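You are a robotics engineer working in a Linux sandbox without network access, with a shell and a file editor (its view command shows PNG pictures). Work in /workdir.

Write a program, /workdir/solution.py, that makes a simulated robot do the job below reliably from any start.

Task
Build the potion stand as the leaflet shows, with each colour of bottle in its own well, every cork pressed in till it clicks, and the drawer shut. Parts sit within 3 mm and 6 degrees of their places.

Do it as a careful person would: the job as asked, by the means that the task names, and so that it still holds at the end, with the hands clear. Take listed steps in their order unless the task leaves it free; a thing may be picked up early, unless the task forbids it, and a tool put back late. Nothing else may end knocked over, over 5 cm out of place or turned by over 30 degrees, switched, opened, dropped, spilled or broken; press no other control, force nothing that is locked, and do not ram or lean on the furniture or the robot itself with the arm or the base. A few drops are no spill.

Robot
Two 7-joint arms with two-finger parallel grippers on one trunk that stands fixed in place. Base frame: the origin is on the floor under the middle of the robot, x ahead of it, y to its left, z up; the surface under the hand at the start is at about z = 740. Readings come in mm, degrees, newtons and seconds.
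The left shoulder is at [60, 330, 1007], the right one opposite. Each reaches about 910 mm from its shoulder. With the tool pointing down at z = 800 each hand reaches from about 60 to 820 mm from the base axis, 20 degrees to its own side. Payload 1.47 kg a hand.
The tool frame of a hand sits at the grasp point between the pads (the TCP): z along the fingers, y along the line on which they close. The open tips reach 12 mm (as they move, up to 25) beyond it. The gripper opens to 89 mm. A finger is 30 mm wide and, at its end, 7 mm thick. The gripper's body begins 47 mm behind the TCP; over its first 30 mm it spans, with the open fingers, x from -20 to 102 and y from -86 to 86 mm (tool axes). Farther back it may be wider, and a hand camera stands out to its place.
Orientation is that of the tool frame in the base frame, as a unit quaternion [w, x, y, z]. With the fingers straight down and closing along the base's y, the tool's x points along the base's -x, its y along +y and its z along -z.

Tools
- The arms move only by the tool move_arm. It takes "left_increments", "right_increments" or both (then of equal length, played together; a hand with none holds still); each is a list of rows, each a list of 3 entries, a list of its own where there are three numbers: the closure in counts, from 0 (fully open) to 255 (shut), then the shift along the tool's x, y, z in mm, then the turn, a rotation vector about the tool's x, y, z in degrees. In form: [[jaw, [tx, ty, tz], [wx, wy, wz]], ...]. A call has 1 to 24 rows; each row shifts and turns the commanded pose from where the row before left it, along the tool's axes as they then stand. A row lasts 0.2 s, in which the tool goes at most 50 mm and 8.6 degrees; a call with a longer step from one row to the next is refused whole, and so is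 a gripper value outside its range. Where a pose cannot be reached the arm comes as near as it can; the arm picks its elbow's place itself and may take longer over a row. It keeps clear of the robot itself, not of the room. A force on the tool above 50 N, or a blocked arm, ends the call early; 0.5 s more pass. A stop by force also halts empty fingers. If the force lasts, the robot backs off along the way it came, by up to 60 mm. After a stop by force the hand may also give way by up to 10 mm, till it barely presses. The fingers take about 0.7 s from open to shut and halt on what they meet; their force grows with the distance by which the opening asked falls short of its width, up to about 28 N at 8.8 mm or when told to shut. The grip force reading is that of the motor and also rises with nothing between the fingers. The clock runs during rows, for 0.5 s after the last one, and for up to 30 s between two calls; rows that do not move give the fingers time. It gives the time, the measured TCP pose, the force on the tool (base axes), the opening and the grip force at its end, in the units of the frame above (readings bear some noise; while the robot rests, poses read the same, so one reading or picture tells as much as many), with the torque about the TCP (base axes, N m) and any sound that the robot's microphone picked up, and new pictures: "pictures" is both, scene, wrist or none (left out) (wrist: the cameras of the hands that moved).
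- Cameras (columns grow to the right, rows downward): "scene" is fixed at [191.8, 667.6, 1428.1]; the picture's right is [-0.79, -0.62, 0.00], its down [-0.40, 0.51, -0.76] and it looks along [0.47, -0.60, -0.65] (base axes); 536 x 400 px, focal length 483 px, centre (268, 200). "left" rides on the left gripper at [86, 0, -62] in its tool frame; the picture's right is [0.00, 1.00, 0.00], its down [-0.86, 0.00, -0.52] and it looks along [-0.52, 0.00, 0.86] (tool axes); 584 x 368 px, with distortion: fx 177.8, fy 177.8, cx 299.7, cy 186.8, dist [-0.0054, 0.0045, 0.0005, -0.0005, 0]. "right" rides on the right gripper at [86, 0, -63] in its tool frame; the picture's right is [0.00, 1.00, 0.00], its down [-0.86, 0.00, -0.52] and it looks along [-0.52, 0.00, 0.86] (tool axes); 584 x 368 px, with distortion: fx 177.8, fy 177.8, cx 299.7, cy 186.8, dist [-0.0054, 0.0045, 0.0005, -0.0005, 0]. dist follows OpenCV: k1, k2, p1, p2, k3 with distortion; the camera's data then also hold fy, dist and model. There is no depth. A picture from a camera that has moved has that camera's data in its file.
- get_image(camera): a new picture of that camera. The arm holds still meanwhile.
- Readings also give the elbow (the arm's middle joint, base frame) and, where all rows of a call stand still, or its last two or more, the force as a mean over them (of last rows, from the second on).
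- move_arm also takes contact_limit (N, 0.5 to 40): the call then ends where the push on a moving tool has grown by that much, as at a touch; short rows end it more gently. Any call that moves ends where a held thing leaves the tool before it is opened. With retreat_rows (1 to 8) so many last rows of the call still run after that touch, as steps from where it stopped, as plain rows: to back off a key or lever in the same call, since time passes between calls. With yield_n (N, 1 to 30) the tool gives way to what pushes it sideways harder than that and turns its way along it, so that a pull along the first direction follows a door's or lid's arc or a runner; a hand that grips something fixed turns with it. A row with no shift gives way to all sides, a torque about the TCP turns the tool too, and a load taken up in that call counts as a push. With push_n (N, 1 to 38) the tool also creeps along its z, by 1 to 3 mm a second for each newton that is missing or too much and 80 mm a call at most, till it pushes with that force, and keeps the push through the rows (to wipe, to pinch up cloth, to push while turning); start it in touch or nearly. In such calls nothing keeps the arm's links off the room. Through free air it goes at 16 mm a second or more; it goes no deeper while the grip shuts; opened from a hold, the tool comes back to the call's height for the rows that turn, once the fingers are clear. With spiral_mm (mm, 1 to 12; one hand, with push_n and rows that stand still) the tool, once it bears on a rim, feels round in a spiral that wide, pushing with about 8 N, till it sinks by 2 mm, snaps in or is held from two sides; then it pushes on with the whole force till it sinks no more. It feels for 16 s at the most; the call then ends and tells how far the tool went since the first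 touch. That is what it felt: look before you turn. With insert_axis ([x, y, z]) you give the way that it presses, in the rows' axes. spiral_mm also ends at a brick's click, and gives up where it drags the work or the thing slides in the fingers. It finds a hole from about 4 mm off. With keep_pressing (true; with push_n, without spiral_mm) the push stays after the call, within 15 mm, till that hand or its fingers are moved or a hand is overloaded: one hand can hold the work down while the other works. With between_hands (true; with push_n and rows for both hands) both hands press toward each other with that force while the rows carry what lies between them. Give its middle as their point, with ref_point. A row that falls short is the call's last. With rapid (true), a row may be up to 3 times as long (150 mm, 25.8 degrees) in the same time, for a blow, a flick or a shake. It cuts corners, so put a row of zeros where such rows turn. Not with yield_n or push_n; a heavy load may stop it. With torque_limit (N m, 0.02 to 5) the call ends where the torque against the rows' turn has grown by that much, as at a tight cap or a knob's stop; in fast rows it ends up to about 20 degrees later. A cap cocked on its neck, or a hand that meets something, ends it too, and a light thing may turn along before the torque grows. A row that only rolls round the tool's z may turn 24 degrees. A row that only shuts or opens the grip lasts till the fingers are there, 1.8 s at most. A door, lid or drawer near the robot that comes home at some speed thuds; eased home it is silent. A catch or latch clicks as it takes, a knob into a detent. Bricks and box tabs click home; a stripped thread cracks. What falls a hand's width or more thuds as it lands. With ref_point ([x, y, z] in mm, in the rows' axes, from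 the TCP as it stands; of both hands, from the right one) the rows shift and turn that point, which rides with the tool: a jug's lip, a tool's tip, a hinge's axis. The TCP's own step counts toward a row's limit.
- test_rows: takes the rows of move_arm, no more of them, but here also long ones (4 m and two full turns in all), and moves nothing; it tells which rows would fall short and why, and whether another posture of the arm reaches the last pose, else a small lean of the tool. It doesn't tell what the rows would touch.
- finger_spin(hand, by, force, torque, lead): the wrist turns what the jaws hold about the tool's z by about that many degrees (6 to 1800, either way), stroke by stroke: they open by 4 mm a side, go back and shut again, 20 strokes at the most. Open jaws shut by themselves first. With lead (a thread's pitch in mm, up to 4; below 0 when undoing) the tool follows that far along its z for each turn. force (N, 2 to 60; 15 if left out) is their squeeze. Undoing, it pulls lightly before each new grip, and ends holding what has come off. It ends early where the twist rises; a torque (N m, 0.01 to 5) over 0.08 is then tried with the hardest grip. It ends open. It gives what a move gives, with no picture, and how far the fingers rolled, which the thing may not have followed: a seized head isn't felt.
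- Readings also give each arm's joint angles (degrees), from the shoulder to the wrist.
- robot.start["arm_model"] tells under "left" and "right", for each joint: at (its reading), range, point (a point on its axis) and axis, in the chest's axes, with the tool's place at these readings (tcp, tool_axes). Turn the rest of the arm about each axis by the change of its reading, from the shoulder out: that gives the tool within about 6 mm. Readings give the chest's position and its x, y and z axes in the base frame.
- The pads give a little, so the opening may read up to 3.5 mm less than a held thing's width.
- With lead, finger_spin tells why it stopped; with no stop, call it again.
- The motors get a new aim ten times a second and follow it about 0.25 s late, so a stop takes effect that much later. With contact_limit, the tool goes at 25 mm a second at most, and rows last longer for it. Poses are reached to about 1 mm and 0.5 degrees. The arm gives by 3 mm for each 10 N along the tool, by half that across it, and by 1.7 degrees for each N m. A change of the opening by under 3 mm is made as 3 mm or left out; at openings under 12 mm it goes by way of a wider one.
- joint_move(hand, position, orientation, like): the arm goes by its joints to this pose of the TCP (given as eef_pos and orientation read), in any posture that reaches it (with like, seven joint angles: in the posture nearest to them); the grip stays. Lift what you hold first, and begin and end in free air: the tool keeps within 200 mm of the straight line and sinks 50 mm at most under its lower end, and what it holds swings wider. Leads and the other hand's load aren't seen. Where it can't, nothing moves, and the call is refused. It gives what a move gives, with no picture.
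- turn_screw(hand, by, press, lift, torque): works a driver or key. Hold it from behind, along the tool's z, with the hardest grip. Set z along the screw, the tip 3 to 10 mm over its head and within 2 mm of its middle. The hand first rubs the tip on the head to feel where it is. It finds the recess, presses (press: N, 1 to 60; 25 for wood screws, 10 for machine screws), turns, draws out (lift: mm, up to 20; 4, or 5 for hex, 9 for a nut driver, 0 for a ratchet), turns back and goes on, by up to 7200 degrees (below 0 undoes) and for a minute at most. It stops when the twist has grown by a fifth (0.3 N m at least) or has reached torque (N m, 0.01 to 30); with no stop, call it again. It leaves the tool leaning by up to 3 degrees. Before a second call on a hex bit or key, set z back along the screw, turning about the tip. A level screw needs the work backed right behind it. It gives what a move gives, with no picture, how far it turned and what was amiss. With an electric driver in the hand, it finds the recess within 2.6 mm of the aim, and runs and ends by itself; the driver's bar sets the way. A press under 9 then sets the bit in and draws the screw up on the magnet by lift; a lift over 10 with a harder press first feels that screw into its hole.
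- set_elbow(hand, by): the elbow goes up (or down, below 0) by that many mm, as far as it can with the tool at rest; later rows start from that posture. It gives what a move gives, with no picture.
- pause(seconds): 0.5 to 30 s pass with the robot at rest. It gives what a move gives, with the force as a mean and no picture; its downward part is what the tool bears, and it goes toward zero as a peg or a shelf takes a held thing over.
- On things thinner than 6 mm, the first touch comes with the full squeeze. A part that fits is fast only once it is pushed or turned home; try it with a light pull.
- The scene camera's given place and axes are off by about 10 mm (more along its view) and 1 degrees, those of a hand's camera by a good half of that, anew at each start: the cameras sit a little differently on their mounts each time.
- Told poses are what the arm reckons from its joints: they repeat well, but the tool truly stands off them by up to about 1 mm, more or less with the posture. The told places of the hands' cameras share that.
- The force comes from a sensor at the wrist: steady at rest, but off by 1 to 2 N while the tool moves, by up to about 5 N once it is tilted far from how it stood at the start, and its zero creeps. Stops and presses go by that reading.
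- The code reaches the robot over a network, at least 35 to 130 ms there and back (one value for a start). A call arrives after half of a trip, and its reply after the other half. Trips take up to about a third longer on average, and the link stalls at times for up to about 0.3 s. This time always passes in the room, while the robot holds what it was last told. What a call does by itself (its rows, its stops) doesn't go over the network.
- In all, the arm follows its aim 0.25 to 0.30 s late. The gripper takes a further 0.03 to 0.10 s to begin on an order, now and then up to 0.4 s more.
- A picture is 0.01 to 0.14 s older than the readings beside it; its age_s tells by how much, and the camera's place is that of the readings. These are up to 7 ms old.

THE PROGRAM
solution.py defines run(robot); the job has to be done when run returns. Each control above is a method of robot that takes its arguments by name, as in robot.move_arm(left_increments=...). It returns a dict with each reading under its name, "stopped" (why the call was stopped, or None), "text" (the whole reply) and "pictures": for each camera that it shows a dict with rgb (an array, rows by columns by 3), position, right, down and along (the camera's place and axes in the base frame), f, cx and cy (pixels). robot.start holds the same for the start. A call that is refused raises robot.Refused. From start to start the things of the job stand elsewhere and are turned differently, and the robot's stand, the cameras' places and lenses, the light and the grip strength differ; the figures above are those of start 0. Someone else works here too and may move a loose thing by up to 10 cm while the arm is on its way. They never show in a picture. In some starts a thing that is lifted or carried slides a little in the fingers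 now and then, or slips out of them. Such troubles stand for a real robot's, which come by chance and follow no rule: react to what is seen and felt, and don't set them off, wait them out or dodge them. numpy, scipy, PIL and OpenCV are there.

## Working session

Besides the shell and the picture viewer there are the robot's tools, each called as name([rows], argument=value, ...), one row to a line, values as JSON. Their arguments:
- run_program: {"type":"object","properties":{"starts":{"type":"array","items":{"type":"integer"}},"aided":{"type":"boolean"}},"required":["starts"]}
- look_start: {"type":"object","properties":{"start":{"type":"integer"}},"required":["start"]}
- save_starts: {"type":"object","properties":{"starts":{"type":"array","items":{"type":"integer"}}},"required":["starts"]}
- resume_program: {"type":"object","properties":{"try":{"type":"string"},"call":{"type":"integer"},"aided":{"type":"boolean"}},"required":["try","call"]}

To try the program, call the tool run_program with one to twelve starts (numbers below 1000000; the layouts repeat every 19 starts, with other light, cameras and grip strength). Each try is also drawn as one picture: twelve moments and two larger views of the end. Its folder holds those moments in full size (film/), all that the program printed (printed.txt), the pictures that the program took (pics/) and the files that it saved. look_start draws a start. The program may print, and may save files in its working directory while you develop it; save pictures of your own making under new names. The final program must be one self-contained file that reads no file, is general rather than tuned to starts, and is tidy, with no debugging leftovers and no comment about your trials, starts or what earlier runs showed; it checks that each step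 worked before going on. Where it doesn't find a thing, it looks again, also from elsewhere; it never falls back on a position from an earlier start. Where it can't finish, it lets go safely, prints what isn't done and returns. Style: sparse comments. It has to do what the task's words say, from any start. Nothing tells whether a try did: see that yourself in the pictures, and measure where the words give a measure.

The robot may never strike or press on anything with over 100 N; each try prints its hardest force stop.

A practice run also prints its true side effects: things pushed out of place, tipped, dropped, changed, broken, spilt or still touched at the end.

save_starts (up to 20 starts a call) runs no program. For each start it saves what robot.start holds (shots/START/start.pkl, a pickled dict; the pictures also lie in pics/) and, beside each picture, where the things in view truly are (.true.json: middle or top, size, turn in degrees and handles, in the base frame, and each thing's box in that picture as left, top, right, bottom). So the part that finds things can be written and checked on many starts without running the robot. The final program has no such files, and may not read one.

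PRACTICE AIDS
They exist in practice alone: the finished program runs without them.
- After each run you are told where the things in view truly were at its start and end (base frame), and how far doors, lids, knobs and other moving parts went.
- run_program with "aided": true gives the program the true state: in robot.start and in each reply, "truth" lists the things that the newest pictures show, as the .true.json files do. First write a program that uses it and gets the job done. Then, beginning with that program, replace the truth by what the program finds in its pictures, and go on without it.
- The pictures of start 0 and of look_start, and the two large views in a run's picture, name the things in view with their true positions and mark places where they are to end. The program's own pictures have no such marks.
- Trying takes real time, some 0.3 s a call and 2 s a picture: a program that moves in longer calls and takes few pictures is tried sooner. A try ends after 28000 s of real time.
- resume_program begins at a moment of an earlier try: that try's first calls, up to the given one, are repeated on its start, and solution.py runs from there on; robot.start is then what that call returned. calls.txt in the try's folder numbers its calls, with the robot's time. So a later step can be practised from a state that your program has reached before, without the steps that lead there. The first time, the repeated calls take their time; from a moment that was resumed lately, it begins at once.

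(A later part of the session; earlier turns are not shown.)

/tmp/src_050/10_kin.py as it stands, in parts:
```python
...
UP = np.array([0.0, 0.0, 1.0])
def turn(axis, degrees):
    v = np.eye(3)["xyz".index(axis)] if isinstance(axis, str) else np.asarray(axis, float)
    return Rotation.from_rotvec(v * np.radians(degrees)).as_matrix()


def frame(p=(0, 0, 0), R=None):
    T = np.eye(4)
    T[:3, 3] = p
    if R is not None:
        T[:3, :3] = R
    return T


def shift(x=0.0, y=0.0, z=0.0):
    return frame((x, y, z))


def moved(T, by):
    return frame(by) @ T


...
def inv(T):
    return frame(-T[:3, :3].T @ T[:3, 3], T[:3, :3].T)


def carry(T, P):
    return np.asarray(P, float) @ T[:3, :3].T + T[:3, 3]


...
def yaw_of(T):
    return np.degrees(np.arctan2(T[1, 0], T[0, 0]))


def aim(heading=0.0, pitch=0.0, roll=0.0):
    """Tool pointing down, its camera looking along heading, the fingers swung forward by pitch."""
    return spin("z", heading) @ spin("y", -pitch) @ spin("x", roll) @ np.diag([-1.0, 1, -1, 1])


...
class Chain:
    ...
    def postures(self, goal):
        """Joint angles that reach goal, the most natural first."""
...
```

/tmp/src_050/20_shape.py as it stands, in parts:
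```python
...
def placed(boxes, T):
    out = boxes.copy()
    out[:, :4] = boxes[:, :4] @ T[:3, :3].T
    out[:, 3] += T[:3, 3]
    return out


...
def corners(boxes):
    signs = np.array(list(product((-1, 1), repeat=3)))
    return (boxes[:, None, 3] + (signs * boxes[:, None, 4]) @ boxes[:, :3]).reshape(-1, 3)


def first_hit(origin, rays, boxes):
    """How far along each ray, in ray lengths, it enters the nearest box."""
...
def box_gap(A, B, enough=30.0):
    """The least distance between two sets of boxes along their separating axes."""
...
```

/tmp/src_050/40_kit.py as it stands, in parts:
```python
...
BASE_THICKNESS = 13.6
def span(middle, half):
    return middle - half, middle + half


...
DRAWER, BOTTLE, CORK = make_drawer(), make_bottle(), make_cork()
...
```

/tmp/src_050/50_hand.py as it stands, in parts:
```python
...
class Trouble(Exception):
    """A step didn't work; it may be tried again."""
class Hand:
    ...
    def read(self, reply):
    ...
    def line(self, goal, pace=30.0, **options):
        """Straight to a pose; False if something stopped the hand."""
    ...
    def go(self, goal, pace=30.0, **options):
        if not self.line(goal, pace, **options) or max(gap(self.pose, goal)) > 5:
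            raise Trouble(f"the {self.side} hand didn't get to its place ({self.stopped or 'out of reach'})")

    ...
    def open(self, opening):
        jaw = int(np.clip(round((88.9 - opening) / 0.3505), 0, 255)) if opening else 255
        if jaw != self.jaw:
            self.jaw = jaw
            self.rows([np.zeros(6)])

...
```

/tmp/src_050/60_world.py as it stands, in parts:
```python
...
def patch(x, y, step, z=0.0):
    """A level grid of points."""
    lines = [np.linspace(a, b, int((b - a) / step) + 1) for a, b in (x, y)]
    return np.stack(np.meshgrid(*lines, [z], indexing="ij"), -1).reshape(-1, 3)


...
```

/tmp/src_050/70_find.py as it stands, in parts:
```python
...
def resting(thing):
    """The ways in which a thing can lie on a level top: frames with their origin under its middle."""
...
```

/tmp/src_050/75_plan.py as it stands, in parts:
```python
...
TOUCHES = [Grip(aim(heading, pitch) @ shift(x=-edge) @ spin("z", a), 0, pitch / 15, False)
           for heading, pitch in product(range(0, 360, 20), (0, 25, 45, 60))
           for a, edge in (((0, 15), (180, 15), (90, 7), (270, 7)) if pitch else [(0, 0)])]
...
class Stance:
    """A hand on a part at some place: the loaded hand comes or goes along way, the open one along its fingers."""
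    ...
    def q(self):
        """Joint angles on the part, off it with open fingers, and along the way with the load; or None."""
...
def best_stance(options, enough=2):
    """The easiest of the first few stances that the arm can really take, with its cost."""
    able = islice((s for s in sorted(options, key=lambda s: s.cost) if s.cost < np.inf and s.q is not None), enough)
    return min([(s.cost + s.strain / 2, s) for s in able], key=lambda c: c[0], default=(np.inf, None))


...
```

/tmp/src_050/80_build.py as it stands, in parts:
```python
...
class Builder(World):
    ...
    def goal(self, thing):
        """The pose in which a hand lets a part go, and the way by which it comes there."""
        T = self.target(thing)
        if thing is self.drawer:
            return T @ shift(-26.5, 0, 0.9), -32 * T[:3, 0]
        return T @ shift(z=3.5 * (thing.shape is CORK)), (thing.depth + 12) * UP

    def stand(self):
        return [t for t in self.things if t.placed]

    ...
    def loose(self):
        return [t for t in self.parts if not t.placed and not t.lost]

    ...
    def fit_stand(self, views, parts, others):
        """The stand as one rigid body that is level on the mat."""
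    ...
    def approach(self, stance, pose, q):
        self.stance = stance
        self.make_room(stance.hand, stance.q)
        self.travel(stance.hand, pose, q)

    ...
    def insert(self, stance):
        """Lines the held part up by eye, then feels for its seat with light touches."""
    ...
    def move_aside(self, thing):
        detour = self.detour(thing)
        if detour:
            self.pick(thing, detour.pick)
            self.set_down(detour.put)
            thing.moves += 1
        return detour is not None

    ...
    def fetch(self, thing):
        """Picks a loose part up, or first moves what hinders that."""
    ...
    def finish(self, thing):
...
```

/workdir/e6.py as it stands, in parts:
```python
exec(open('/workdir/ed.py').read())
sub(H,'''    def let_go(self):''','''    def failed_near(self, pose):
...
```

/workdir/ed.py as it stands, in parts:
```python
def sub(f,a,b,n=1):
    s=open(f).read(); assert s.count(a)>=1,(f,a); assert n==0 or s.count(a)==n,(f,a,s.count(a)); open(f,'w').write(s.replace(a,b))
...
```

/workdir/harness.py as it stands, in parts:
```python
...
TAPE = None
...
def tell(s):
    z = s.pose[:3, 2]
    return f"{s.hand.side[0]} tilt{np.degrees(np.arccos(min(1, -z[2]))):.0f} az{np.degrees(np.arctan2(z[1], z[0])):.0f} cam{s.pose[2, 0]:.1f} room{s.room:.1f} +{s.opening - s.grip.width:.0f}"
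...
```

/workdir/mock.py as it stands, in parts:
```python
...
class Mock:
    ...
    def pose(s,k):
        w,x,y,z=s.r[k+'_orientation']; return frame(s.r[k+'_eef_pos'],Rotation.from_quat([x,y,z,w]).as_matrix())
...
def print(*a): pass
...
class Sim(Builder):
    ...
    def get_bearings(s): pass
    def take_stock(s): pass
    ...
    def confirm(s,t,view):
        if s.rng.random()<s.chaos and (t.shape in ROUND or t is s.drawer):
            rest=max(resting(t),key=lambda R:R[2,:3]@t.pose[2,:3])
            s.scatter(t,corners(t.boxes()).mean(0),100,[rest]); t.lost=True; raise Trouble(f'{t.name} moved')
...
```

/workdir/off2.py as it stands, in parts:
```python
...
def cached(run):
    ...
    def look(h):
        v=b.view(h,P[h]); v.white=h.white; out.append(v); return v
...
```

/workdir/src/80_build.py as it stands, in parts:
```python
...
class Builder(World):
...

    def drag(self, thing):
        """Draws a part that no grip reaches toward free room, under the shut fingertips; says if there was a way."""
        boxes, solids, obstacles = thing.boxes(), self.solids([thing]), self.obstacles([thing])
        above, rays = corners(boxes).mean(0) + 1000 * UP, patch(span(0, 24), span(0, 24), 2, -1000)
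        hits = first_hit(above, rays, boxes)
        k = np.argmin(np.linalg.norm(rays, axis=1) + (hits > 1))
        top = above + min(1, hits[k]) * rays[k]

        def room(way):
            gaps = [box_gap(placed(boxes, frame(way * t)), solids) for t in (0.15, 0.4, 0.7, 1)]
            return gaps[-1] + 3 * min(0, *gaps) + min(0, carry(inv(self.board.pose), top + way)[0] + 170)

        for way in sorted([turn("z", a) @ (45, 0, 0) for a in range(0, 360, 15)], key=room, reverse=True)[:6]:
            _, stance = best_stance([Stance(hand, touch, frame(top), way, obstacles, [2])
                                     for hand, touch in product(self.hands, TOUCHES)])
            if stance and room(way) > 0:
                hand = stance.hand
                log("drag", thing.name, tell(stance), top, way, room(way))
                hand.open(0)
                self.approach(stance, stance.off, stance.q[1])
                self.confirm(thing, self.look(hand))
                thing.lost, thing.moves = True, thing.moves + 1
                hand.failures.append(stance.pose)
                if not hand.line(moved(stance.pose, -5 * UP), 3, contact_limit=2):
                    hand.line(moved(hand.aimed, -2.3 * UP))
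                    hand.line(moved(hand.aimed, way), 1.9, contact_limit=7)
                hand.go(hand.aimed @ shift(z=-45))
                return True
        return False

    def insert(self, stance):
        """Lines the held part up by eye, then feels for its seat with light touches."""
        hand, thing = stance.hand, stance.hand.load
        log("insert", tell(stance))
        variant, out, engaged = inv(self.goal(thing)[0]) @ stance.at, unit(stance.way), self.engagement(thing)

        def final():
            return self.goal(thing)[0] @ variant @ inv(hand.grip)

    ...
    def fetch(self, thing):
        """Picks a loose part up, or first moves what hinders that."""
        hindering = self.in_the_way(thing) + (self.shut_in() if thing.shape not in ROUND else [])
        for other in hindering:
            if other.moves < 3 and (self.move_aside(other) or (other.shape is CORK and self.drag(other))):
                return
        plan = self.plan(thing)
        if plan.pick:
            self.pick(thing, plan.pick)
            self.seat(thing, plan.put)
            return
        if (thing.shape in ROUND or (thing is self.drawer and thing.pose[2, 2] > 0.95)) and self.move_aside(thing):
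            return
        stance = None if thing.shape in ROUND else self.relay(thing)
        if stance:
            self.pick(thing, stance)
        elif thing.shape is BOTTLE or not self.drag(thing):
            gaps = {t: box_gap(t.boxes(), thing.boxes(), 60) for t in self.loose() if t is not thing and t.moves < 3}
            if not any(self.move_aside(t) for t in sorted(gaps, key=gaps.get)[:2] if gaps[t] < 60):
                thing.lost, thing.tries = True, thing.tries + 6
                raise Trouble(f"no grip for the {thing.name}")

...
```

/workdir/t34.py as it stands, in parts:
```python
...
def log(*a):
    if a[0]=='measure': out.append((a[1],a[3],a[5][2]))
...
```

```bash
cd /workdir; python - <<'E'
exec(open('/workdir/ed.py').read())
s=open(B).read()
a=s.index('    def drag(self, thing):'); z=s.index('    def insert(self, stance):')
s=s[:a]+'''    def poise(self, point, way, obstacles):
        """Brings shut fingertips over a point, if they can go along a way from there; returns that stance."""
        _, stance = best_stance([Stance(hand, touch, frame(point), way, obstacles, [2])
                                 for hand, touch in product(self.hands, TOUCHES)])
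        if stance:
            log("poise", tell(stance), point, way)
            stance.hand.open(0)
            self.approach(stance, stance.off, stance.q[1])
        return stance

    @staticmethod
    def slide(stance, most):
        """Sets the fingertips down and draws what is under them along, with at most some force."""
        hand = stance.hand
        hand.failures.append(stance.pose)
        if not hand.line(moved(stance.pose, -5 * UP), 3, contact_limit=2):
            log("touch", hand.pose[:3, 3] - stance.pose[:3, 3], hand.force)
            hand.line(moved(hand.aimed, -2.3 * UP))
            log("down", hand.pose[:3, 3] - stance.pose[:3, 3], hand.force)
            hand.line(moved(hand.aimed, stance.way), 1.9, contact_limit=most)
            log("slid", hand.pose[:3, 3] - stance.pose[:3, 3], hand.force, hand.stopped)
            hand.line(moved(hand.aimed, 6 * UP), 3)
        hand.go(hand.aimed @ shift(z=-45))

    def drag(self, thing):
        """Draws a part that no grip reaches toward free room; says if there was a way."""
        boxes, solids, obstacles = thing.boxes(), self.solids([thing]), self.obstacles([thing])
        above, rays = corners(boxes).mean(0) + 1000 * UP, patch(span(0, 24), span(0, 24), 2, -1000)
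        hits = first_hit(above, rays, boxes)
        k = np.argmin(np.linalg.norm(rays, axis=1) + (hits > 1))
        top = above + min(1, hits[k]) * rays[k]

        def room(way):
            gaps = [box_gap(placed(boxes, frame(way * t)), solids, 36) for t in (0.15, 0.4, 0.7, 1)]
            return gaps[-1] + 3 * min(0, *gaps) + min(0, carry(inv(self.board.pose), top + way)[0] + 170)

        ways = [max([turn("z", a) @ (d, 0, 0) for d in (45, 32, 20, 10)], key=room) for a in range(0, 360, 15)]
        for way in sorted(ways, key=room, reverse=True)[:6]:
            stance = room(way) > 0 and self.poise(top, way, obstacles)
            if stance:
                log("drag", thing.name, room(way))
                self.confirm(thing, self.look(stance.hand))
                thing.lost, thing.moves = True, thing.moves + 1
                self.slide(stance, 9)
                return True
        return False

    def draw_stand(self, thing):
        """Draws the stand a little forward if a part lies in the narrow gap behind it; says if there was a way."""
        x, y, _ = carry(inv(self.base.pose), corners(thing.boxes()).mean(0))
        way = carry(self.board.pose, (-44, 0, BASE_THICKNESS)) - self.base.pose[:3, 3]
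        if x < 45 or abs(y) > 150 or np.linalg.norm(way) < 10 or self.base.moves > 2:
            return False
        drawn = placed(self.base.boxes(), frame(way))
        if any(self.move_aside(t) for t in self.loose() if t is not thing and box_gap(t.boxes(), drawn) < 4):
            return True
        stance = self.poise(carry(self.base.pose, (-55, 0, 0)), way, self.obstacles([self.base]))
        if stance:
            self.slide(stance, 16)
            thing.lost, self.base.moves, self.base.pose = True, self.base.moves + 1, moved(self.base.pose, way)
            whole = self.fit_stand([self.look(stance.hand)], self.stand(), self.solids(self.stand()))
            log("drawn", whole.support, whole.seen, (inv(self.board.pose) @ whole.pose)[:3, 3], yaw_of(inv(self.board.pose) @ whole.pose))
            for part in self.stand():
                part.pose = whole.pose @ part.seat
        return stance is not None

'''+s[z:]
open(B,'w').write(s)
sub(B,'''        elif thing.shape is BOTTLE or not self.drag(thing):
''','''        elif not self.draw_stand(thing) and (thing.shape is BOTTLE or not self.drag(thing)):
''')
E
grep -n "def box_gap" -A22 src/20_shape.py
cat > hook.py <<'E'
_rng = np.random.default_rng(int(abs(TAPE.start["left_eef_pos"][0] * 1000 + TAPE.start["right_eef_pos"][1] * 10)))
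_oi, _done = Builder.insert, []
def _insert(s, stance):
    hand, thing = stance.hand, stance.hand.load
    if thing is s.sign and not _done:
        _done.append(1)
        variant = inv(s.goal(thing)[0]) @ stance.at
        before = moved(s.goal(thing)[0] @ variant @ inv(hand.grip), stance.way)
        s.approach(stance, before, stance.q[2])
        off = np.array([_rng.uniform(8, 24), _rng.uniform(-35, 35), 5])
        hand.line(moved(hand.aimed, s.base.pose[:3, :3] @ off))
        log("DROP", off); print("drop", off)
        hand.open(hand.width + 14); hand.open(0)
    return _oi(s, stance)
Builder.insert = _insert
def _build(s):
    s.get_bearings(); s.take_stock()
    for thing in s.parts[:6]: s.finish(thing)
Builder.build = _build
E
./mk.sh
cat > t120.py <<'E'
exec(open('d.py').read()); exec(open('off2.py').read()); run=sys.argv[1]
b,V=cached(run); print(b.board.pose[:3,3])
for t in b.parts: t.lost=True
for h in b.hands:
    x,y,z=h.chain.points[0]; h.pose=h.aimed=shift(x+170,y*1.7,z+80)@aim(0); h.q=h.chain.postures(h.pose)[0]; h.open=lambda o:None
def stop(stance,pose,q): raise Trouble('would approach')
b.approach=stop
s=b.sign
for d in (0,44):
    b.base.pose=b.board.pose@shift(-d,0,BASE_THICKNESS)
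    for t in [*b.sides,*b.shelves]:
        t.pose=b.base.pose@t.seat; t.placed=t.done=True; t.lost=False
    for x,y in ((99,56),(100,0),(84,-30),(60,10),(56,-40)) if d else [(90,0)]:
        s.pose=b.board.pose@shift(x,y,0)@resting(s)[0]; s.lost=False; t=time.time()
        try: b.fetch(s)
        except Trouble as e: print(d,x,y,e,time.time()-t)
E
OMP_NUM_THREADS=1 python t120.py 049_start131
```

```text
58:def box_gap(A, B, enough=30.0):
59-    """The least distance between two sets of boxes along their separating axes."""
60-    i, j = np.nonzero(point_gaps(A[:, 3], B) - np.linalg.norm(A[:, 4], axis=1)[:, None] < enough)
61-    a, b = A[i], B[j]
62-    R = np.einsum("nik,njk->ijn", a[:, :3], b[:, :3], order="C")
63-    t = np.einsum("nik,nk->in", a[:, :3], b[:, 3] - a[:, 3], order="C")[:, None]
64-    S, p, q, u, v = np.abs(R), a[:, 4].T[:, None], b[:, 4].T, [1, 2, 0], [2, 0, 1]
65-    faces = np.maximum(np.abs(t[:, 0]) - p[:, 0] - (S * q).sum(1), np.abs((t * R).sum(0)) - q - (S * p).sum(0))
66-    skew = np.abs(t[v] * R[u] - t[u] * R[v]) - p[u] * S[v] - p[v] * S[u] - q[u] * S[:, v] - q[v] * S[:, u]
67-    skew = np.where(S < 0.99999, skew / np.sqrt(np.maximum(1 - R * R, 1e-9)), -np.inf)
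68-    return np.maximum(faces.max(0), skew.max((0, 1))).min(initial=enough)
69-
70-
71-def rectangle(x, y):
72-    return [(x[0], y[0]), (x[1], y[0]), (x[1], y[1]), (x[0], y[1])]
73-
74-
75-def circle(x, y, r, n=24):
76-    return [(x + r * np.cos(a), y + r * np.sin(a)) for a in np.arange(n) * 2 * np.pi / n]
77-
78-
79-class Shape:
80-    """Edge samples for the cameras, and boxes for occlusion and clearance.
 [587.73  51.7  746.2 ]
poise r tilt45 az0 cam-0.0 room8.0 +2 [532.7  52.1 759.8] [-44.    0.3  -0. ]
 0 90 0 would approach 0.23
poise l tilt0 az0 cam0.0 room2.4 +2 [683.1 107.  749.2] [-31.8 -31.8   0. ]
 44 99 56 would approach 0.51
poise l tilt0 az0 cam0.0 room1.5 +2 [683.6  51.  749.2] [-32.   0.   0.]
 44 100 0 would approach 0.57
pick sign r tilt0 az-82 cam-0.0 room1.0 +16
 44 84 -30 would approach 4.87
poise l tilt0 az0 cam0.0 room2.8 +2 [643.7  61.3 749.2] [8.7 5.  0. ]
 44 60 10 would approach 0.34
pick sign r tilt0 az-82 cam-0.0 room1.0 +16
 44 56 -40 would approach 2.32
```

run_program(starts=[119,128,131,132,133,134,135,136])

```text
start 119: the program ran to its end; ended at 1800 s after 1073 calls; force stops 0; side effects: none; picture: runs/052_start119/film.png
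truly, at the start (base frame, mm): potion stand base middle [529.0, 72.0, 757.0], turned -91.0 degrees; stepped side middle [561.0, 207.0, 830.0], turned -1.0 degrees; stepped side middle [556.0, -63.0, 830.0], turned -1.0 degrees; three-well shelf middle [378.0, -185.0, 760.0], turned -91.0 degrees; two-well shelf middle [453.0, -186.0, 760.0], turned -91.0 degrees; potions sign middle [603.0, -184.0, 766.0], turned -91.0 degrees; herb drawer middle [520.0, -143.0, 762.0], turned -95.0 degrees; potion bottle middle [453.0, 195.0, 769.0], turned -25.0 degrees; potion bottle middle [414.0, 283.0, 769.0], turned -132.0 degrees; potion bottle middle [542.0, 335.0, 769.0], turned 174.0 degrees; potion bottle middle [567.0, 390.0, 769.0], turned -99.0 degrees; potion bottle middle [376.0, 428.0, 769.0], turned -162.0 degrees; cork middle [338.0, 257.0, 753.0], turned 35.0 degrees; cork middle [497.0, 249.0, 753.0], turned -14.0 degrees; cork middle [638.0, 391.0, 754.0], turned -85.0 degrees; cork middle [578.0, 442.0, 750.0], turned 69.0 degrees
truly, at the end (base frame, mm): potion stand base middle [529.0, 72.0, 757.0], turned -91.0 degrees; stepped side middle [530.0, 134.0, 836.0], turned -1.0 degrees; stepped side middle [528.0, 10.0, 836.0], turned -1.0 degrees; three-well shelf middle [501.0, 73.0, 799.0], turned -91.0 degrees; two-well shelf middle [543.0, 72.0, 839.0], turned -91.0 degrees; potions sign middle [583.0, 64.0, 780.0], turned -91.0 degrees; herb drawer middle [495.0, 73.0, 776.0], turned -91.0 degrees; potion bottle middle [453.0, 195.0, 769.0], turned -25.0 degrees; potion bottle middle [414.0, 283.0, 769.0], turned -132.0 degrees; potion bottle middle [542.0, 335.0, 769.0], turned 174.0 degrees; potion bottle middle [376.0, 428.0, 769.0], turned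 -162.0 degrees; cork middle [338.0, 257.0, 753.0], turned 35.0 degrees; cork middle [497.0, 249.0, 753.0], turned -14.0 degrees; cork middle [329.0, 109.0, 753.0], turned -71.0 degrees; folded orange t-shirt middle [545.0, -522.0, 771.0], turned -89.0 degrees
[278 396s] drop [11.25 -5.52  5.  ]
[281 400s] the sign slipped out of the right hand
[681 1132s] the sign isn't to be found
[853 1427s] the fingers missed the sign
[1015 1688s] the sign isn't to be found
[1073 1800s] Not in place: sign, yellow bottle, pink bottle, green bottle, red bottle, blue bottle, cork of the yellow bottle, cork of the pink bottle, cork of the green bottle, cork of the red bottle, cork of the blue bottle
[1073 1800s] real time 2190.43 cpu 478.38

start 128: the program ran to its end; ended at 1054 s after 660 calls; force stops 0; side effects: none; picture: runs/052_start128/film.png
truly, at the start (base frame, mm): potion stand base middle [601.0, 87.0, 757.0], turned -88.0 degrees; stepped side middle [627.0, 223.0, 830.0], turned 2.0 degrees; stepped side middle [635.0, -47.0, 830.0], turned 2.0 degrees; three-well shelf middle [464.0, -177.0, 760.0], turned -88.0 degrees; two-well shelf middle [539.0, -175.0, 760.0], turned -88.0 degrees; potions sign middle [689.0, -165.0, 766.0], turned -88.0 degrees; herb drawer middle [774.0, -177.0, 762.0], turned -14.0 degrees; potion bottle middle [527.0, 211.0, 769.0], turned -136.0 degrees; potion bottle middle [367.0, 356.0, 751.0], turned -85.0 degrees; potion bottle middle [665.0, 389.0, 769.0], turned -106.0 degrees; potion bottle middle [604.0, 340.0, 769.0], turned 59.0 degrees; potion bottle middle [691.0, 283.0, 769.0], turned 78.0 degrees; cork middle [464.0, 414.0, 753.0], turned -12.0 degrees; cork middle [672.0, 345.0, 753.0],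 turned -151.0 degrees; cork middle [556.0, 421.0, 753.0], turned 10.0 degrees; cork middle [640.0, 247.0, 753.0], turned 8.0 degrees
truly, at the end (base frame, mm): potion stand base middle [600.0, 86.0, 757.0], turned -87.0 degrees; stepped side middle [597.0, 149.0, 836.0], turned 3.0 degrees; stepped side middle [603.0, 25.0, 836.0], turned 3.0 degrees; three-well shelf middle [572.0, 85.0, 799.0], turned -88.0 degrees; two-well shelf middle [613.0, 87.0, 839.0], turned -87.0 degrees; potions sign middle [677.0, 128.0, 747.0], turned -87.0 degrees; herb drawer middle [566.0, 85.0, 776.0], turned -87.0 degrees; potion bottle middle [527.0, 211.0, 769.0], turned -136.0 degrees; potion bottle middle [367.0, 356.0, 751.0], turned -85.0 degrees; potion bottle middle [665.0, 389.0, 769.0], turned -106.0 degrees; potion bottle middle [604.0, 340.0, 769.0], turned 59.0 degrees; potion bottle middle [691.0, 283.0, 769.0], turned 78.0 degrees; cork middle [466.0, 414.0, 754.0], turned 12.0 degrees; cork middle [672.0, 344.0, 754.0], turned -75.0 degrees; cork middle [556.0, 422.0, 754.0], turned 64.0 degrees; cork middle [507.0, 261.0, 753.0], turned -26.0 degrees
[316 453s] drop [10.32  3.92  5.  ]
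[319 457s] the sign slipped out of the right hand
[444 689s] the fingers missed the sign
[536 850s] no grip for the sign
[568 898s] no grip for the sign
[660 1054s] Not in place: sign, yellow bottle, pink bottle, green bottle, red bottle, blue bottle, cork of the yellow bottle, cork of the pink bottle, cork of the green bottle, cork of the red bottle, cork of the blue bottle
[660 1054s] real time 1273.28 cpu 169.44

start 131: the program ran to its end; ended at 2021 s after 1157 calls; force stops 0; side effects: none; picture: runs/052_start131/film.png
truly, at the start (base frame, mm): potion stand base middle [588.0, 52.0, 757.0], turned -90.0 degrees; stepped side middle [619.0, 187.0, 830.0], turned 0.0 degrees; stepped side middle [617.0, -83.0, 830.0], turned 0.0 degrees; three-well shelf middle [441.0, -207.0, 760.0], turned -90.0 degrees; two-well shelf middle [516.0, -207.0, 760.0], turned -90.0 degrees; potions sign middle [666.0, -204.0, 766.0], turned -90.0 degrees; herb drawer middle [591.0, -203.0, 762.0], turned -90.0 degrees; potion bottle middle [533.0, 205.0, 769.0], turned 103.0 degrees; potion bottle middle [555.0, 384.0, 769.0], turned 32.0 degrees; potion bottle middle [708.0, 300.0, 769.0], turned 32.0 degrees; potion bottle middle [360.0, 396.0, 751.0], turned 99.0 degrees; potion bottle middle [350.0, 263.0, 751.0], turned 90.0 degrees; cork middle [498.0, 163.0, 753.0], turned 100.0 degrees; cork middle [668.0, 280.0, 753.0], turned 78.0 degrees; cork middle [654.0, 340.0, 753.0], turned -135.0 degrees; cork middle [404.0, 168.0, 753.0], turned -148.0 degrees
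truly, at the end (base frame, mm): potion stand base middle [588.0, 52.0, 757.0], turned -90.0 degrees; stepped side middle [589.0, 114.0, 836.0], turned 0.0 degrees; stepped side middle [588.0, -10.0, 836.0], turned 0.0 degrees; three-well shelf middle [560.0, 53.0, 799.0], turned -90.0 degrees; two-well shelf middle [602.0, 52.0, 839.0], turned -91.0 degrees; potions sign middle [648.0, 24.0, 765.0], turned -90.0 degrees; herb drawer middle [554.0, 53.0, 776.0], turned -90.0 degrees; potion bottle middle [533.0, 205.0, 769.0], turned 103.0 degrees; potion bottle middle [555.0, 384.0, 769.0], turned 32.0 degrees; potion bottle middle [708.0, 300.0, 769.0], turned 32.0 degrees; potion bottle middle [360.0, 396.0, 751.0], turned 99.0 degrees; potion bottle middle [350.0, 263.0, 751.0], turned 90.0 degrees; cork middle [500.0, 163.0, 754.0], turned 10.0 degrees; cork middle [667.0, 280.0, 754.0], turned 168.0 degrees; cork middle [653.0, 340.0, 754.0], turned 135.0 degrees; cork middle [404.0, 167.0, 754.0], turned -58.0 degrees
[270 404s] drop [ 21.9  -26.09   5.  ]
[273 408s] the sign slipped out of the right hand
[804 1375s] no grip for the sign
[976 1693s] the sign isn't to be found
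[1098 1902s] the sign isn't to be found
[1157 2021s] Not in place: sign, yellow bottle, pink bottle, green bottle, red bottle, blue bottle, cork of the yellow bottle, cork of the pink bottle, cork of the green bottle, cork of the red bottle, cork of the blue bottle
[1157 2021s] real time 2398.05 cpu 536.35

start 132: the program ran to its end; ended at 968 s after 613 calls; force stops 0; side effects: none; picture: runs/052_start132/film.png
truly, at the start (base frame, mm): potion stand base middle [509.0, -87.0, 757.0], turned -88.0 degrees; stepped side middle [534.0, 49.0, 830.0], turned 2.0 degrees; stepped side middle [545.0, -220.0, 830.0], turned 2.0 degrees; three-well shelf middle [375.0, -352.0, 760.0], turned -88.0 degrees; two-well shelf middle [450.0, -349.0, 760.0], turned -88.0 degrees; potions sign middle [599.0, -338.0, 766.0], turned -88.0 degrees; herb drawer middle [529.0, -402.0, 762.0], turned -87.0 degrees; potion bottle middle [519.0, 233.0, 769.0], turned 72.0 degrees; potion bottle middle [337.0, 115.0, 769.0], turned 161.0 degrees; potion bottle middle [323.0, 244.0, 769.0], turned -64.0 degrees; potion bottle middle [410.0, 67.0, 769.0], turned -168.0 degrees; potion bottle middle [458.0, 188.0, 769.0], turned -126.0 degrees; cork middle [382.0, 162.0, 753.0], turned 84.0 degrees; cork middle [547.0, 110.0, 753.0], turned 110.0 degrees; cork middle [315.0, 174.0, 753.0], turned 1.0 degrees; cork middle [509.0, 195.0, 753.0], turned 46.0 degrees
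truly, at the end (base frame, mm): potion stand base middle [510.0, -87.0, 757.0], turned -88.0 degrees; stepped side middle [508.0, -25.0, 836.0], turned 2.0 degrees; stepped side middle [512.0, -149.0, 836.0], turned 2.0 degrees; three-well shelf middle [482.0, -88.0, 799.0], turned -88.0 degrees; two-well shelf middle [524.0, -86.0, 839.0], turned -88.0 degrees; potions sign middle [594.0, -96.0, 747.0], turned -88.0 degrees; herb drawer middle [476.0, -88.0, 776.0], turned -88.0 degrees; potion bottle middle [519.0, 233.0, 769.0], turned 72.0 degrees; potion bottle middle [337.0, 115.0, 769.0], turned 161.0 degrees; potion bottle middle [323.0, 244.0, 769.0], turned -64.0 degrees; potion bottle middle [410.0, 67.0, 769.0], turned -168.0 degrees; potion bottle middle [458.0, 188.0, 769.0], turned -126.0 degrees; cork middle [545.0, 110.0, 754.0], turned -160.0 degrees; cork middle [509.0, 194.0, 754.0], turned -44.0 degrees; cork middle [323.0, -23.0, 754.0], turned -103.0 degrees; folded orange t-shirt middle [495.0, -672.0, 771.0], turned -89.0 degrees
[275 389s] drop [ 20.49 -11.64   5.  ]
[278 393s] the sign slipped out of the right hand
[492 780s] the right hand didn't get to its place (out of reach)
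[513 806s] no grip for the sign
[538 846s] no grip for the sign
[613 968s] Not in place: sign, yellow bottle, pink bottle, green bottle, red bottle, blue bottle, cork of the yellow bottle, cork of the pink bottle, cork of the green bottle, cork of the red bottle, cork of the blue bottle
[613 968s] real time 1264.97 cpu 173.83

start 133: the program ran to its end; ended at 1112 s after 709 calls; force stops 0; side effects: none; picture: runs/052_start133/film.png
truly, at the start (base frame, mm): potion stand base middle [675.0, 23.0, 757.0], turned -87.0 degrees; stepped side middle [698.0, 159.0, 830.0], turned 3.0 degrees; stepped side middle [711.0, -110.0, 830.0], turned 3.0 degrees; three-well shelf middle [542.0, -244.0, 760.0], turned -87.0 degrees; two-well shelf middle [617.0, -240.0, 760.0], turned -87.0 degrees; potions sign middle [767.0, -228.0, 766.0], turned -87.0 degrees; herb drawer middle [520.0, -57.0, 762.0], turned 59.0 degrees; potion bottle middle [580.0, 221.0, 769.0], turned 6.0 degrees; potion bottle middle [767.0, 275.0, 769.0], turned -134.0 degrees; potion bottle middle [639.0, 240.0, 769.0], turned -83.0 degrees; potion bottle middle [428.0, 313.0, 751.0], turned 98.0 degrees; potion bottle middle [500.0, 190.0, 769.0], turned 74.0 degrees; cork middle [738.0, 208.0, 753.0], turned 105.0 degrees; cork middle [611.0, 397.0, 747.0], turned 108.0 degrees; cork middle [700.0, 394.0, 748.0], turned 38.0 degrees; cork middle [467.0, 356.0, 753.0], turned -101.0 degrees
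truly, at the end (base frame, mm): potion stand base middle [675.0, 23.0, 757.0], turned -87.0 degrees; stepped side middle [672.0, 85.0, 836.0], turned 3.0 degrees; stepped side middle [678.0, -39.0, 836.0], turned 3.0 degrees; three-well shelf middle [647.0, 22.0, 799.0], turned -87.0 degrees; two-well shelf middle [689.0, 24.0, 839.0], turned -87.0 degrees; potions sign middle [728.0, 20.0, 780.0], turned -87.0 degrees; herb drawer middle [641.0, 21.0, 776.0], turned -87.0 degrees; potion bottle middle [580.0, 221.0, 769.0], turned 6.0 degrees; potion bottle middle [767.0, 275.0, 769.0], turned -134.0 degrees; potion bottle middle [639.0, 240.0, 769.0], turned -83.0 degrees; potion bottle middle [428.0, 313.0, 751.0], turned 98.0 degrees; potion bottle middle [500.0, 190.0, 769.0], turned 74.0 degrees; cork middle [739.0, 208.0, 754.0], turned 21.0 degrees; cork middle [611.0, 397.0, 747.0], turned 108.0 degrees; cork middle [700.0, 394.0, 748.0], turned 37.0 degrees; cork middle [468.0, 356.0, 754.0], turned -14.0 degrees
[277 386s] drop [10.46 -5.94  5.  ]
[280 389s] the sign slipped out of the right hand
[452 669s] the sign isn't to be found
[552 835s] the sign isn't to be found
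[652 1000s] the sign isn't to be found
[709 1112s] Not in place: sign, yellow bottle, pink bottle, green bottle, red bottle, blue bottle, cork of the yellow bottle, cork of the pink bottle, cork of the green bottle, cork of the red bottle, cork of the blue bottle
[709 1112s] real time 1630.77 cpu 429.04

start 134: the program ran to its end; ended at 947 s after 583 calls; force stops 0; side effects: none; picture: runs/052_start134/film.png
truly, at the start (base frame, mm): potion stand base middle [578.0, -104.0, 757.0], turned -88.0 degrees; stepped side middle [603.0, 32.0, 830.0], turned 2.0 degrees; stepped side middle [612.0, -238.0, 830.0], turned 2.0 degrees; three-well shelf middle [442.0, -369.0, 760.0], turned -88.0 degrees; two-well shelf middle [517.0, -366.0, 760.0], turned -88.0 degrees; potions sign middle [667.0, -356.0, 766.0], turned -88.0 degrees; herb drawer middle [592.0, -358.0, 762.0], turned -88.0 degrees; potion bottle middle [643.0, 208.0, 769.0], turned 179.0 degrees; potion bottle middle [538.0, 78.0, 769.0], turned -100.0 degrees; potion bottle middle [375.0, 215.0, 769.0], turned 54.0 degrees; potion bottle middle [550.0, 239.0, 769.0], turned 75.0 degrees; potion bottle middle [389.0, 54.0, 769.0], turned -112.0 degrees; cork middle [448.0, 163.0, 753.0], turned 129.0 degrees; cork middle [479.0, 3.0, 753.0], turned -4.0 degrees; cork middle [354.0, 263.0, 747.0], turned -66.0 degrees; cork middle [501.0, 136.0, 753.0], turned 77.0 degrees
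truly, at the end (base frame, mm): potion stand base middle [578.0, -104.0, 757.0], turned -88.0 degrees; stepped side middle [576.0, -41.0, 836.0], turned 2.0 degrees; stepped side middle [580.0, -166.0, 836.0], turned 2.0 degrees; three-well shelf middle [550.0, -104.0, 799.0], turned -88.0 degrees; two-well shelf middle [592.0, -103.0, 839.0], turned -88.0 degrees; potions sign middle [658.0, -71.0, 747.0], turned -86.0 degrees; herb drawer middle [544.0, -104.0, 776.0], turned -88.0 degrees; potion bottle middle [643.0, 208.0, 769.0], turned 179.0 degrees; potion bottle middle [538.0, 78.0, 769.0], turned -100.0 degrees; potion bottle middle [550.0, 239.0, 769.0], turned 75.0 degrees; potion bottle middle [389.0, 54.0, 769.0], turned -112.0 degrees; cork middle [479.0, 2.0, 754.0], turned -94.0 degrees; cork middle [500.0, 136.0, 754.0], turned 167.0 degrees; cork middle [439.0, -77.0, 754.0], turned -85.0 degrees
[263 372s] drop [ 8.73 31.79  5.  ]
[266 376s] the sign slipped out of the right hand
[426 669s] no grip for the sign
[459 732s] no grip for the sign
[492 796s] no grip for the sign
[583 947s] Not in place: sign, yellow bottle, pink bottle, green bottle, red bottle, blue bottle, cork of the yellow bottle, cork of the pink bottle, cork of the green bottle, cork of the red bottle, cork of the blue bottle
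[583 947s] real time 1191.05 cpu 179.47

start 135: the program ran to its end; ended at 1281 s after 835 calls; force stops 0; side effects: none; picture: runs/052_start135/film.png
truly, at the start (base frame, mm): potion stand base middle [480.0, -121.0, 757.0], turned -89.0 degrees; stepped side middle [506.0, 15.0, 830.0], turned 1.0 degrees; stepped side middle [513.0, -255.0, 830.0], turned 1.0 degrees; three-well shelf middle [341.0, -384.0, 760.0], turned -89.0 degrees; two-well shelf middle [416.0, -382.0, 760.0], turned -89.0 degrees; potions sign middle [566.0, -374.0, 766.0], turned -89.0 degrees; herb drawer middle [491.0, -375.0, 762.0], turned -89.0 degrees; potion bottle middle [397.0, 12.0, 769.0], turned 151.0 degrees; potion bottle middle [283.0, 161.0, 769.0], turned -64.0 degrees; potion bottle middle [247.0, 22.0, 751.0], turned -91.0 degrees; potion bottle middle [312.0, 267.0, 763.0], turned 169.0 degrees; potion bottle middle [284.0, 220.0, 769.0], turned -146.0 degrees; cork middle [413.0, 223.0, 753.0], turned -11.0 degrees; cork middle [501.0, 169.0, 753.0], turned 61.0 degrees; cork middle [366.0, 117.0, 753.0], turned -151.0 degrees; cork middle [589.0, 141.0, 753.0], turned 46.0 degrees
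truly, at the end (base frame, mm): potion stand base middle [480.0, -121.0, 757.0], turned -89.0 degrees; stepped side middle [478.0, -58.0, 836.0], turned 2.0 degrees; stepped side middle [482.0, -183.0, 836.0], turned 2.0 degrees; three-well shelf middle [452.0, -121.0, 799.0], turned -88.0 degrees; two-well shelf middle [494.0, -120.0, 839.0], turned -88.0 degrees; potions sign middle [536.0, -152.0, 780.0], turned -89.0 degrees; herb drawer middle [446.0, -122.0, 776.0], turned -89.0 degrees; potion bottle middle [397.0, 12.0, 769.0], turned 151.0 degrees; potion bottle middle [283.0, 161.0, 769.0], turned -64.0 degrees; potion bottle middle [247.0, 22.0, 751.0], turned -91.0 degrees; potion bottle middle [312.0, 267.0, 763.0], turned 169.0 degrees; potion bottle middle [284.0, 220.0, 769.0], turned -146.0 degrees; cork middle [413.0, 221.0, 754.0], turned -101.0 degrees; cork middle [502.0, 168.0, 754.0], turned -29.0 degrees; cork middle [367.0, 116.0, 754.0], turned -62.0 degrees; cork middle [589.0, 140.0, 754.0], turned -43.0 degrees
[275 393s] drop [ 12.66 -31.5    5.  ]
[278 396s] the sign slipped out of the right hand
[483 713s] the sign isn't to be found
[634 951s] the sign isn't to be found
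[785 1181s] the sign isn't to be found
[835 1281s] Not in place: sign, yellow bottle, pink bottle, green bottle, red bottle, blue bottle, cork of the yellow bottle, cork of the pink bottle, cork of the green bottle, cork of the red bottle, cork of the blue bottle
[835 1281s] real time 1736.53 cpu 403.96

start 136: the program ran to its end; ended at 900 s after 560 calls; force stops 0; side effects: none; picture: runs/052_start136/film.png
truly, at the start (base frame, mm): potion stand base middle [508.0, 25.0, 757.0], turned -94.0 degrees; stepped side middle [548.0, 157.0, 830.0], turned -4.0 degrees; stepped side middle [527.0, -112.0, 830.0], turned -4.0 degrees; three-well shelf middle [343.0, -223.0, 760.0], turned -94.0 degrees; two-well shelf middle [417.0, -229.0, 760.0], turned -94.0 degrees; potions sign middle [567.0, -235.0, 766.0], turned -94.0 degrees; herb drawer middle [493.0, -230.0, 762.0], turned -94.0 degrees; potion bottle middle [469.0, 424.0, 751.0], turned -7.0 degrees; potion bottle middle [454.0, 281.0, 769.0], turned 134.0 degrees; potion bottle middle [597.0, 217.0, 769.0], turned -163.0 degrees; potion bottle middle [388.0, 377.0, 769.0], turned 135.0 degrees; potion bottle middle [477.0, 216.0, 769.0], turned -43.0 degrees; cork middle [424.0, 191.0, 753.0], turned -2.0 degrees; cork middle [338.0, 297.0, 753.0], turned 16.0 degrees; cork middle [378.0, 317.0, 753.0], turned 90.0 degrees; cork middle [595.0, 355.0, 753.0], turned -42.0 degrees
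truly, at the end (base frame, mm): potion stand base middle [507.0, 25.0, 757.0], turned -95.0 degrees; stepped side middle [512.0, 87.0, 836.0], turned -5.0 degrees; stepped side middle [502.0, -37.0, 836.0], turned -5.0 degrees; three-well shelf middle [479.0, 27.0, 799.0], turned -95.0 degrees; two-well shelf middle [521.0, 24.0, 839.0], turned -95.0 degrees; potions sign middle [590.0, -8.0, 747.0], turned -95.0 degrees; herb drawer middle [474.0, 28.0, 776.0], turned -95.0 degrees; potion bottle middle [469.0, 424.0, 751.0], turned -7.0 degrees; potion bottle middle [454.0, 281.0, 769.0], turned 134.0 degrees; potion bottle middle [597.0, 217.0, 769.0], turned -163.0 degrees; potion bottle middle [388.0, 377.0, 769.0], turned 135.0 degrees; potion bottle middle [477.0, 216.0, 769.0], turned -43.0 degrees; cork middle [424.0, 191.0, 754.0], turned -2.0 degrees; cork middle [338.0, 297.0, 753.0], turned 16.0 degrees; cork middle [378.0, 317.0, 754.0], turned 90.0 degrees; cork middle [595.0, 355.0, 753.0], turned -42.0 degrees
[263 377s] drop [ 17.16 -25.77   5.  ]
[266 381s] the sign slipped out of the right hand
[418 646s] no grip for the sign
[447 699s] no grip for the sign
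[476 754s] no grip for the sign
[560 900s] Not in place: sign, yellow bottle, pink bottle, green bottle, red bottle, blue bottle, cork of the yellow bottle, cork of the pink bottle, cork of the green bottle, cork of the red bottle, cork of the blue bottle
[560 900s] real time 1123.84 cpu 154.11
```

```bash
cd /workdir; for s in 132 134 136 128; do echo == $s; sed -n '/DROP/,$p' runs/052_start$s/trace.txt | grep -E "DROP|poise|touch|down|slid|drawn|found|drag|pick|closed" | head -22 | cut -c1-170; done
```

```text
== 132
[275 389s] DROP [ 20.5 -11.6   5. ]
[301 422s] found sign [572.1 -95.4 746.2] [0. 0. 1.] 0.73
[301 422s] poise l tilt45 az0 cam-0.0 room8.0 +2 [454.  -89.5 759.5] [-43.9  -1.4  -0.4]
[308 447s] touch [-2.3  0.2 -1.3] [-0.1  0.1  0.4]
[309 448s] down [-2.3  0.1 -1.4] [-1.9  2.5  6.1]
[310 454s] slid [-47.   -2.8  -3.3] [0.2 0.2 0.1] None
[313 456s] drawn 0.77 889.59 [ 0.2 -1.  14.4] 0.11
[341 495s] found sign [570.7 -93.  748.8] [0. 0. 1.] 0.71
[341 495s] poise l tilt45 az0 cam0.0 room8.0 +2 [454.4 -90.4 759.9] [-44.3  -0.7  -0.8]
[350 526s] touch [-2.7  0.4 -1.3] [-0.2  0.3 -0.1]
[351 527s] down [-2.9  0.1 -1.3] [-1.   1.6  3.3]
[352 532s] slid [-47.5  -0.   -3.1] [ 0.   0.4 -0.1] None
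[355 534s] drawn 0.7 886.21 [ 0.1  0.  14.3] -0.38
[383 574s] found sign [572.1 -97.  744.8] [ 0. -0.  1.] 0.71
[383 574s] poise r tilt45 az-40 cam0.0 room2.3 +2 [454.2 -88.9 759.7] [-44.1  -1.7  -0.7]
[393 604s] touch [-1.2  1.9 -1.5] [ 0.5  0.3 -1.2]
[394 605s] down [-1.3  2.  -1.6] [0.3 0.5 2.5]
[395 610s] slid [-44.7   0.2  -5. ] [ 0.4  0.5 -1.2] None
[398 612s] drawn 0.77 527.59 [-1.2  2.  14.2] -0.14
[419 638s] found sign [570.4 -92.4 748.8] [0.  0.1 1. ] 0.75
[419 638s] poise r tilt25 az180 cam0.0 room8.0 +2 [570.8 -91.6 788.3] [27.7 16.   0. ]
[425 661s] drag sign 28.37
== 134
[263 372s] DROP [ 8.7 31.8  5. ]
[289 407s] found sign [637.9 -71.7 748.5] [1.  0.1 0. ] 0.71
[289 407s] poise l tilt45 az0 cam-0.0 room8.0 +2 [ 522.7 -106.1  758.9] [-44.4  -1.4   0.3]
[298 444s] touch [-1.9  0.6 -0.5] [-0.1 -0.2  1.7]
[299 444s] down [-2.3 -0.3 -0.6] [-1.4  1.1  5.9]
[300 450s] slid [-47.1  -2.2  -3.5] [ 0.1 -0.1  0.7] None
[303 452s] drawn 0.61 890.03 [-0.  -0.4 13.9] 0.17
[337 503s] found sign [638.6 -73.4 745.4] [1.  0.1 0.1] 0.81
[337 503s] poise l tilt45 az0 cam0.0 room8.0 +2 [ 522.3 -106.6  759.3] [-44.   -1.2  -0.2]
[344 530s] touch [-2.3  0.4 -0.8] [-0.2  0.1  1.5]
[345 531s] down [-2.5  0.1 -0.9] [-1.9  1.7  5.8]
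[346 536s] slid [-47.1  -2.3  -3.7] [-0.5  0.   0.4] None
[349 538s] drawn 0.6 865.47 [ 0.2  2.  14. ] -0.2
[383 590s] found sign [638.5 -73.2 746.2] [1.  0.1 0.1] 0.81
[383 590s] poise r tilt45 az-40 cam0.0 room2.3 +2 [ 522.5 -103.9  759.5] [-44.1  -3.5  -0.4]
[391 618s] touch [-1.9  1.7 -1.3] [-0.1  0.3 -1.3]
[392 619s] down [-1.9  1.9 -1.4] [-1.3 -0.6  2.7]
[393 624s] slid [-45.5  -2.7  -3.3] [ 0.2  0.3 -1.5] None
[396 626s] drawn 0.73 613.4 [ 0.7  0.5 14.3] -0.27
[426 669s] found sign [638.5 -73.2 746.1] [1.  0.1 0.1] 0.8
[459 732s] found sign [638.4 -73.2 746.3] [1.  0.1 0.1] 0.83
[492 796s] found sign [638.6 -73.2 747.7] [ 1.   0.1 -0. ] 0.79
== 136
[263 377s] DROP [ 17.2 -25.8   5. ]
[284 402s] found sign [570.4  -6.7 748.2] [ 1.  -0.1  0. ] 0.84
[284 402s] poise r tilt45 az-20 cam-0.0 room6.6 +2 [452.2  29.3 760.1] [-43.6   3.1  -0.2]
[296 434s] touch [-1.   1.1 -1.5] [-0.6  0.5  0. ]
[297 435s] down [-1.2  1.3 -1.6] [-1.2 -1.4  6.1]
[298 440s] slid [-46.2   4.8  -4.4] [-0.4  0.5  0. ] None
[301 442s] drawn 0.69 950.21 [-2.2 -0.3 13.8] -0.05
[333 489s] found sign [570.1  -6.9 748.6] [ 1.  -0.1 -0. ] 0.8
[333 489s] poise r tilt45 az-20 cam0.0 room6.3 +2 [450.3  28.9 760. ] [-41.6   3.5  -0.2]
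[342 518s] touch [-2.6  1.5 -1.1] [-0.3  0.5  0.2]
[343 518s] down [-2.9  1.7 -1.2] [-1.8 -1.1  4.4]
[344 523s] slid [-44.6   5.   -3.4] [-0.6  0.5  0.2] None
[347 526s] drawn 0.67 766.66 [-0.7  1.2 13.7] -0.22
[377 568s] found sign [570.3  -6.9 747.6] [ 1.  -0.1  0. ] 0.82
[377 568s] poise l tilt45 az20 cam0.0 room5.1 +2 [451.9  30.4 759.9] [-43.2   2.2  -0.1]
[383 592s] touch [-3.  -1.2 -1.4] [-0.2 -0.1  0.4]
[384 593s] down [-3.3 -1.5 -1.5] [-1.6  1.3  4.7]
[385 598s] slid [-45.   -0.2  -3.1] [-0.2  0.1  0. ] None
[388 601s] drawn 0.8 983.12 [-1.1  0.6 14. ] -0.14
[418 646s] found sign [570.3  -7.1 748.5] [ 1.  -0.1 -0. ] 0.85
[447 699s] found sign [570.2  -7.1 747.9] [ 1.  -0.1  0. ] 0.86
[476 754s] found sign [570.2  -7.  748.7] [ 1.  -0.1 -0. ] 0.86
== 128
[316 453s] DROP [10.3  3.9  5. ]
[348 500s] found sign [660.7 127.6 746.7] [1. 0. 0.] 0.86
[348 500s] poise r tilt45 az0 cam0.0 room8.0 +2 [545.6  85.8 759.7] [-43.4  -1.8  -0.4]
[356 530s] touch [-3.5 -0.3 -1.2] [0.8 1.2 0.5]
[357 531s] down [-3.6 -0.1 -1.2] [-0.5  0.3  3.4]
[358 536s] slid [-46.2  -2.   -3.3] [ 1.   1.3 -0.4] None
[361 538s] drawn 0.7 899.26 [-1.1  1.2 14. ] -0.12
[388 576s] found sign [660.2 128.1 748.2] [1. 0. 0.] 0.88
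[388 576s] poise r tilt45 az0 cam-0.0 room8.0 +2 [545.   86.8 759.8] [-42.9  -2.6  -0.4]
[398 607s] touch [-3.4 -0.3 -1.3] [1.  1.4 0.5]
[399 608s] down [-3.5 -0.1 -1.4] [-0.2  0.5  3.6]
[400 613s] slid [-46.3  -2.3  -3.2] [ 1.2  1.7 -0.1] None
[403 615s] drawn 0.72 895.75 [-2.  -0.5 13.8] 0.06
[435 663s] found sign [660.1 128.  750.4] [ 1.   0.  -0.1] 0.86
[435 663s] pick sign l tilt4 az-170 cam-0.0 room1.0 +9
[442 687s] closed 0.0 26 [-0.4  0.6 -1.  -0.1 -0.1 -0.1] [0.3 0.1 1.6]
[463 714s] found sign [657.4 127.3 748.6] [ 1.   0.1 -0. ] 0.88
[463 714s] poise l tilt45 az40 cam-0.0 room3.3 +2 [544.1  84.8 759.5] [-42.   -0.8  -0.2]
[477 750s] touch [-1.4 -1.8 -1.1] [-0.3  1.   0.7]
[478 750s] down [-1.5 -2.  -1.2] [-0.5  0.3  3.8]
[479 756s] slid [-42.9  -3.4  -3.2] [-0.5  0.  -0.3] None
[482 758s] drawn 0.74 539.4 [-2.1 -0.8 14.2] 1.39
```

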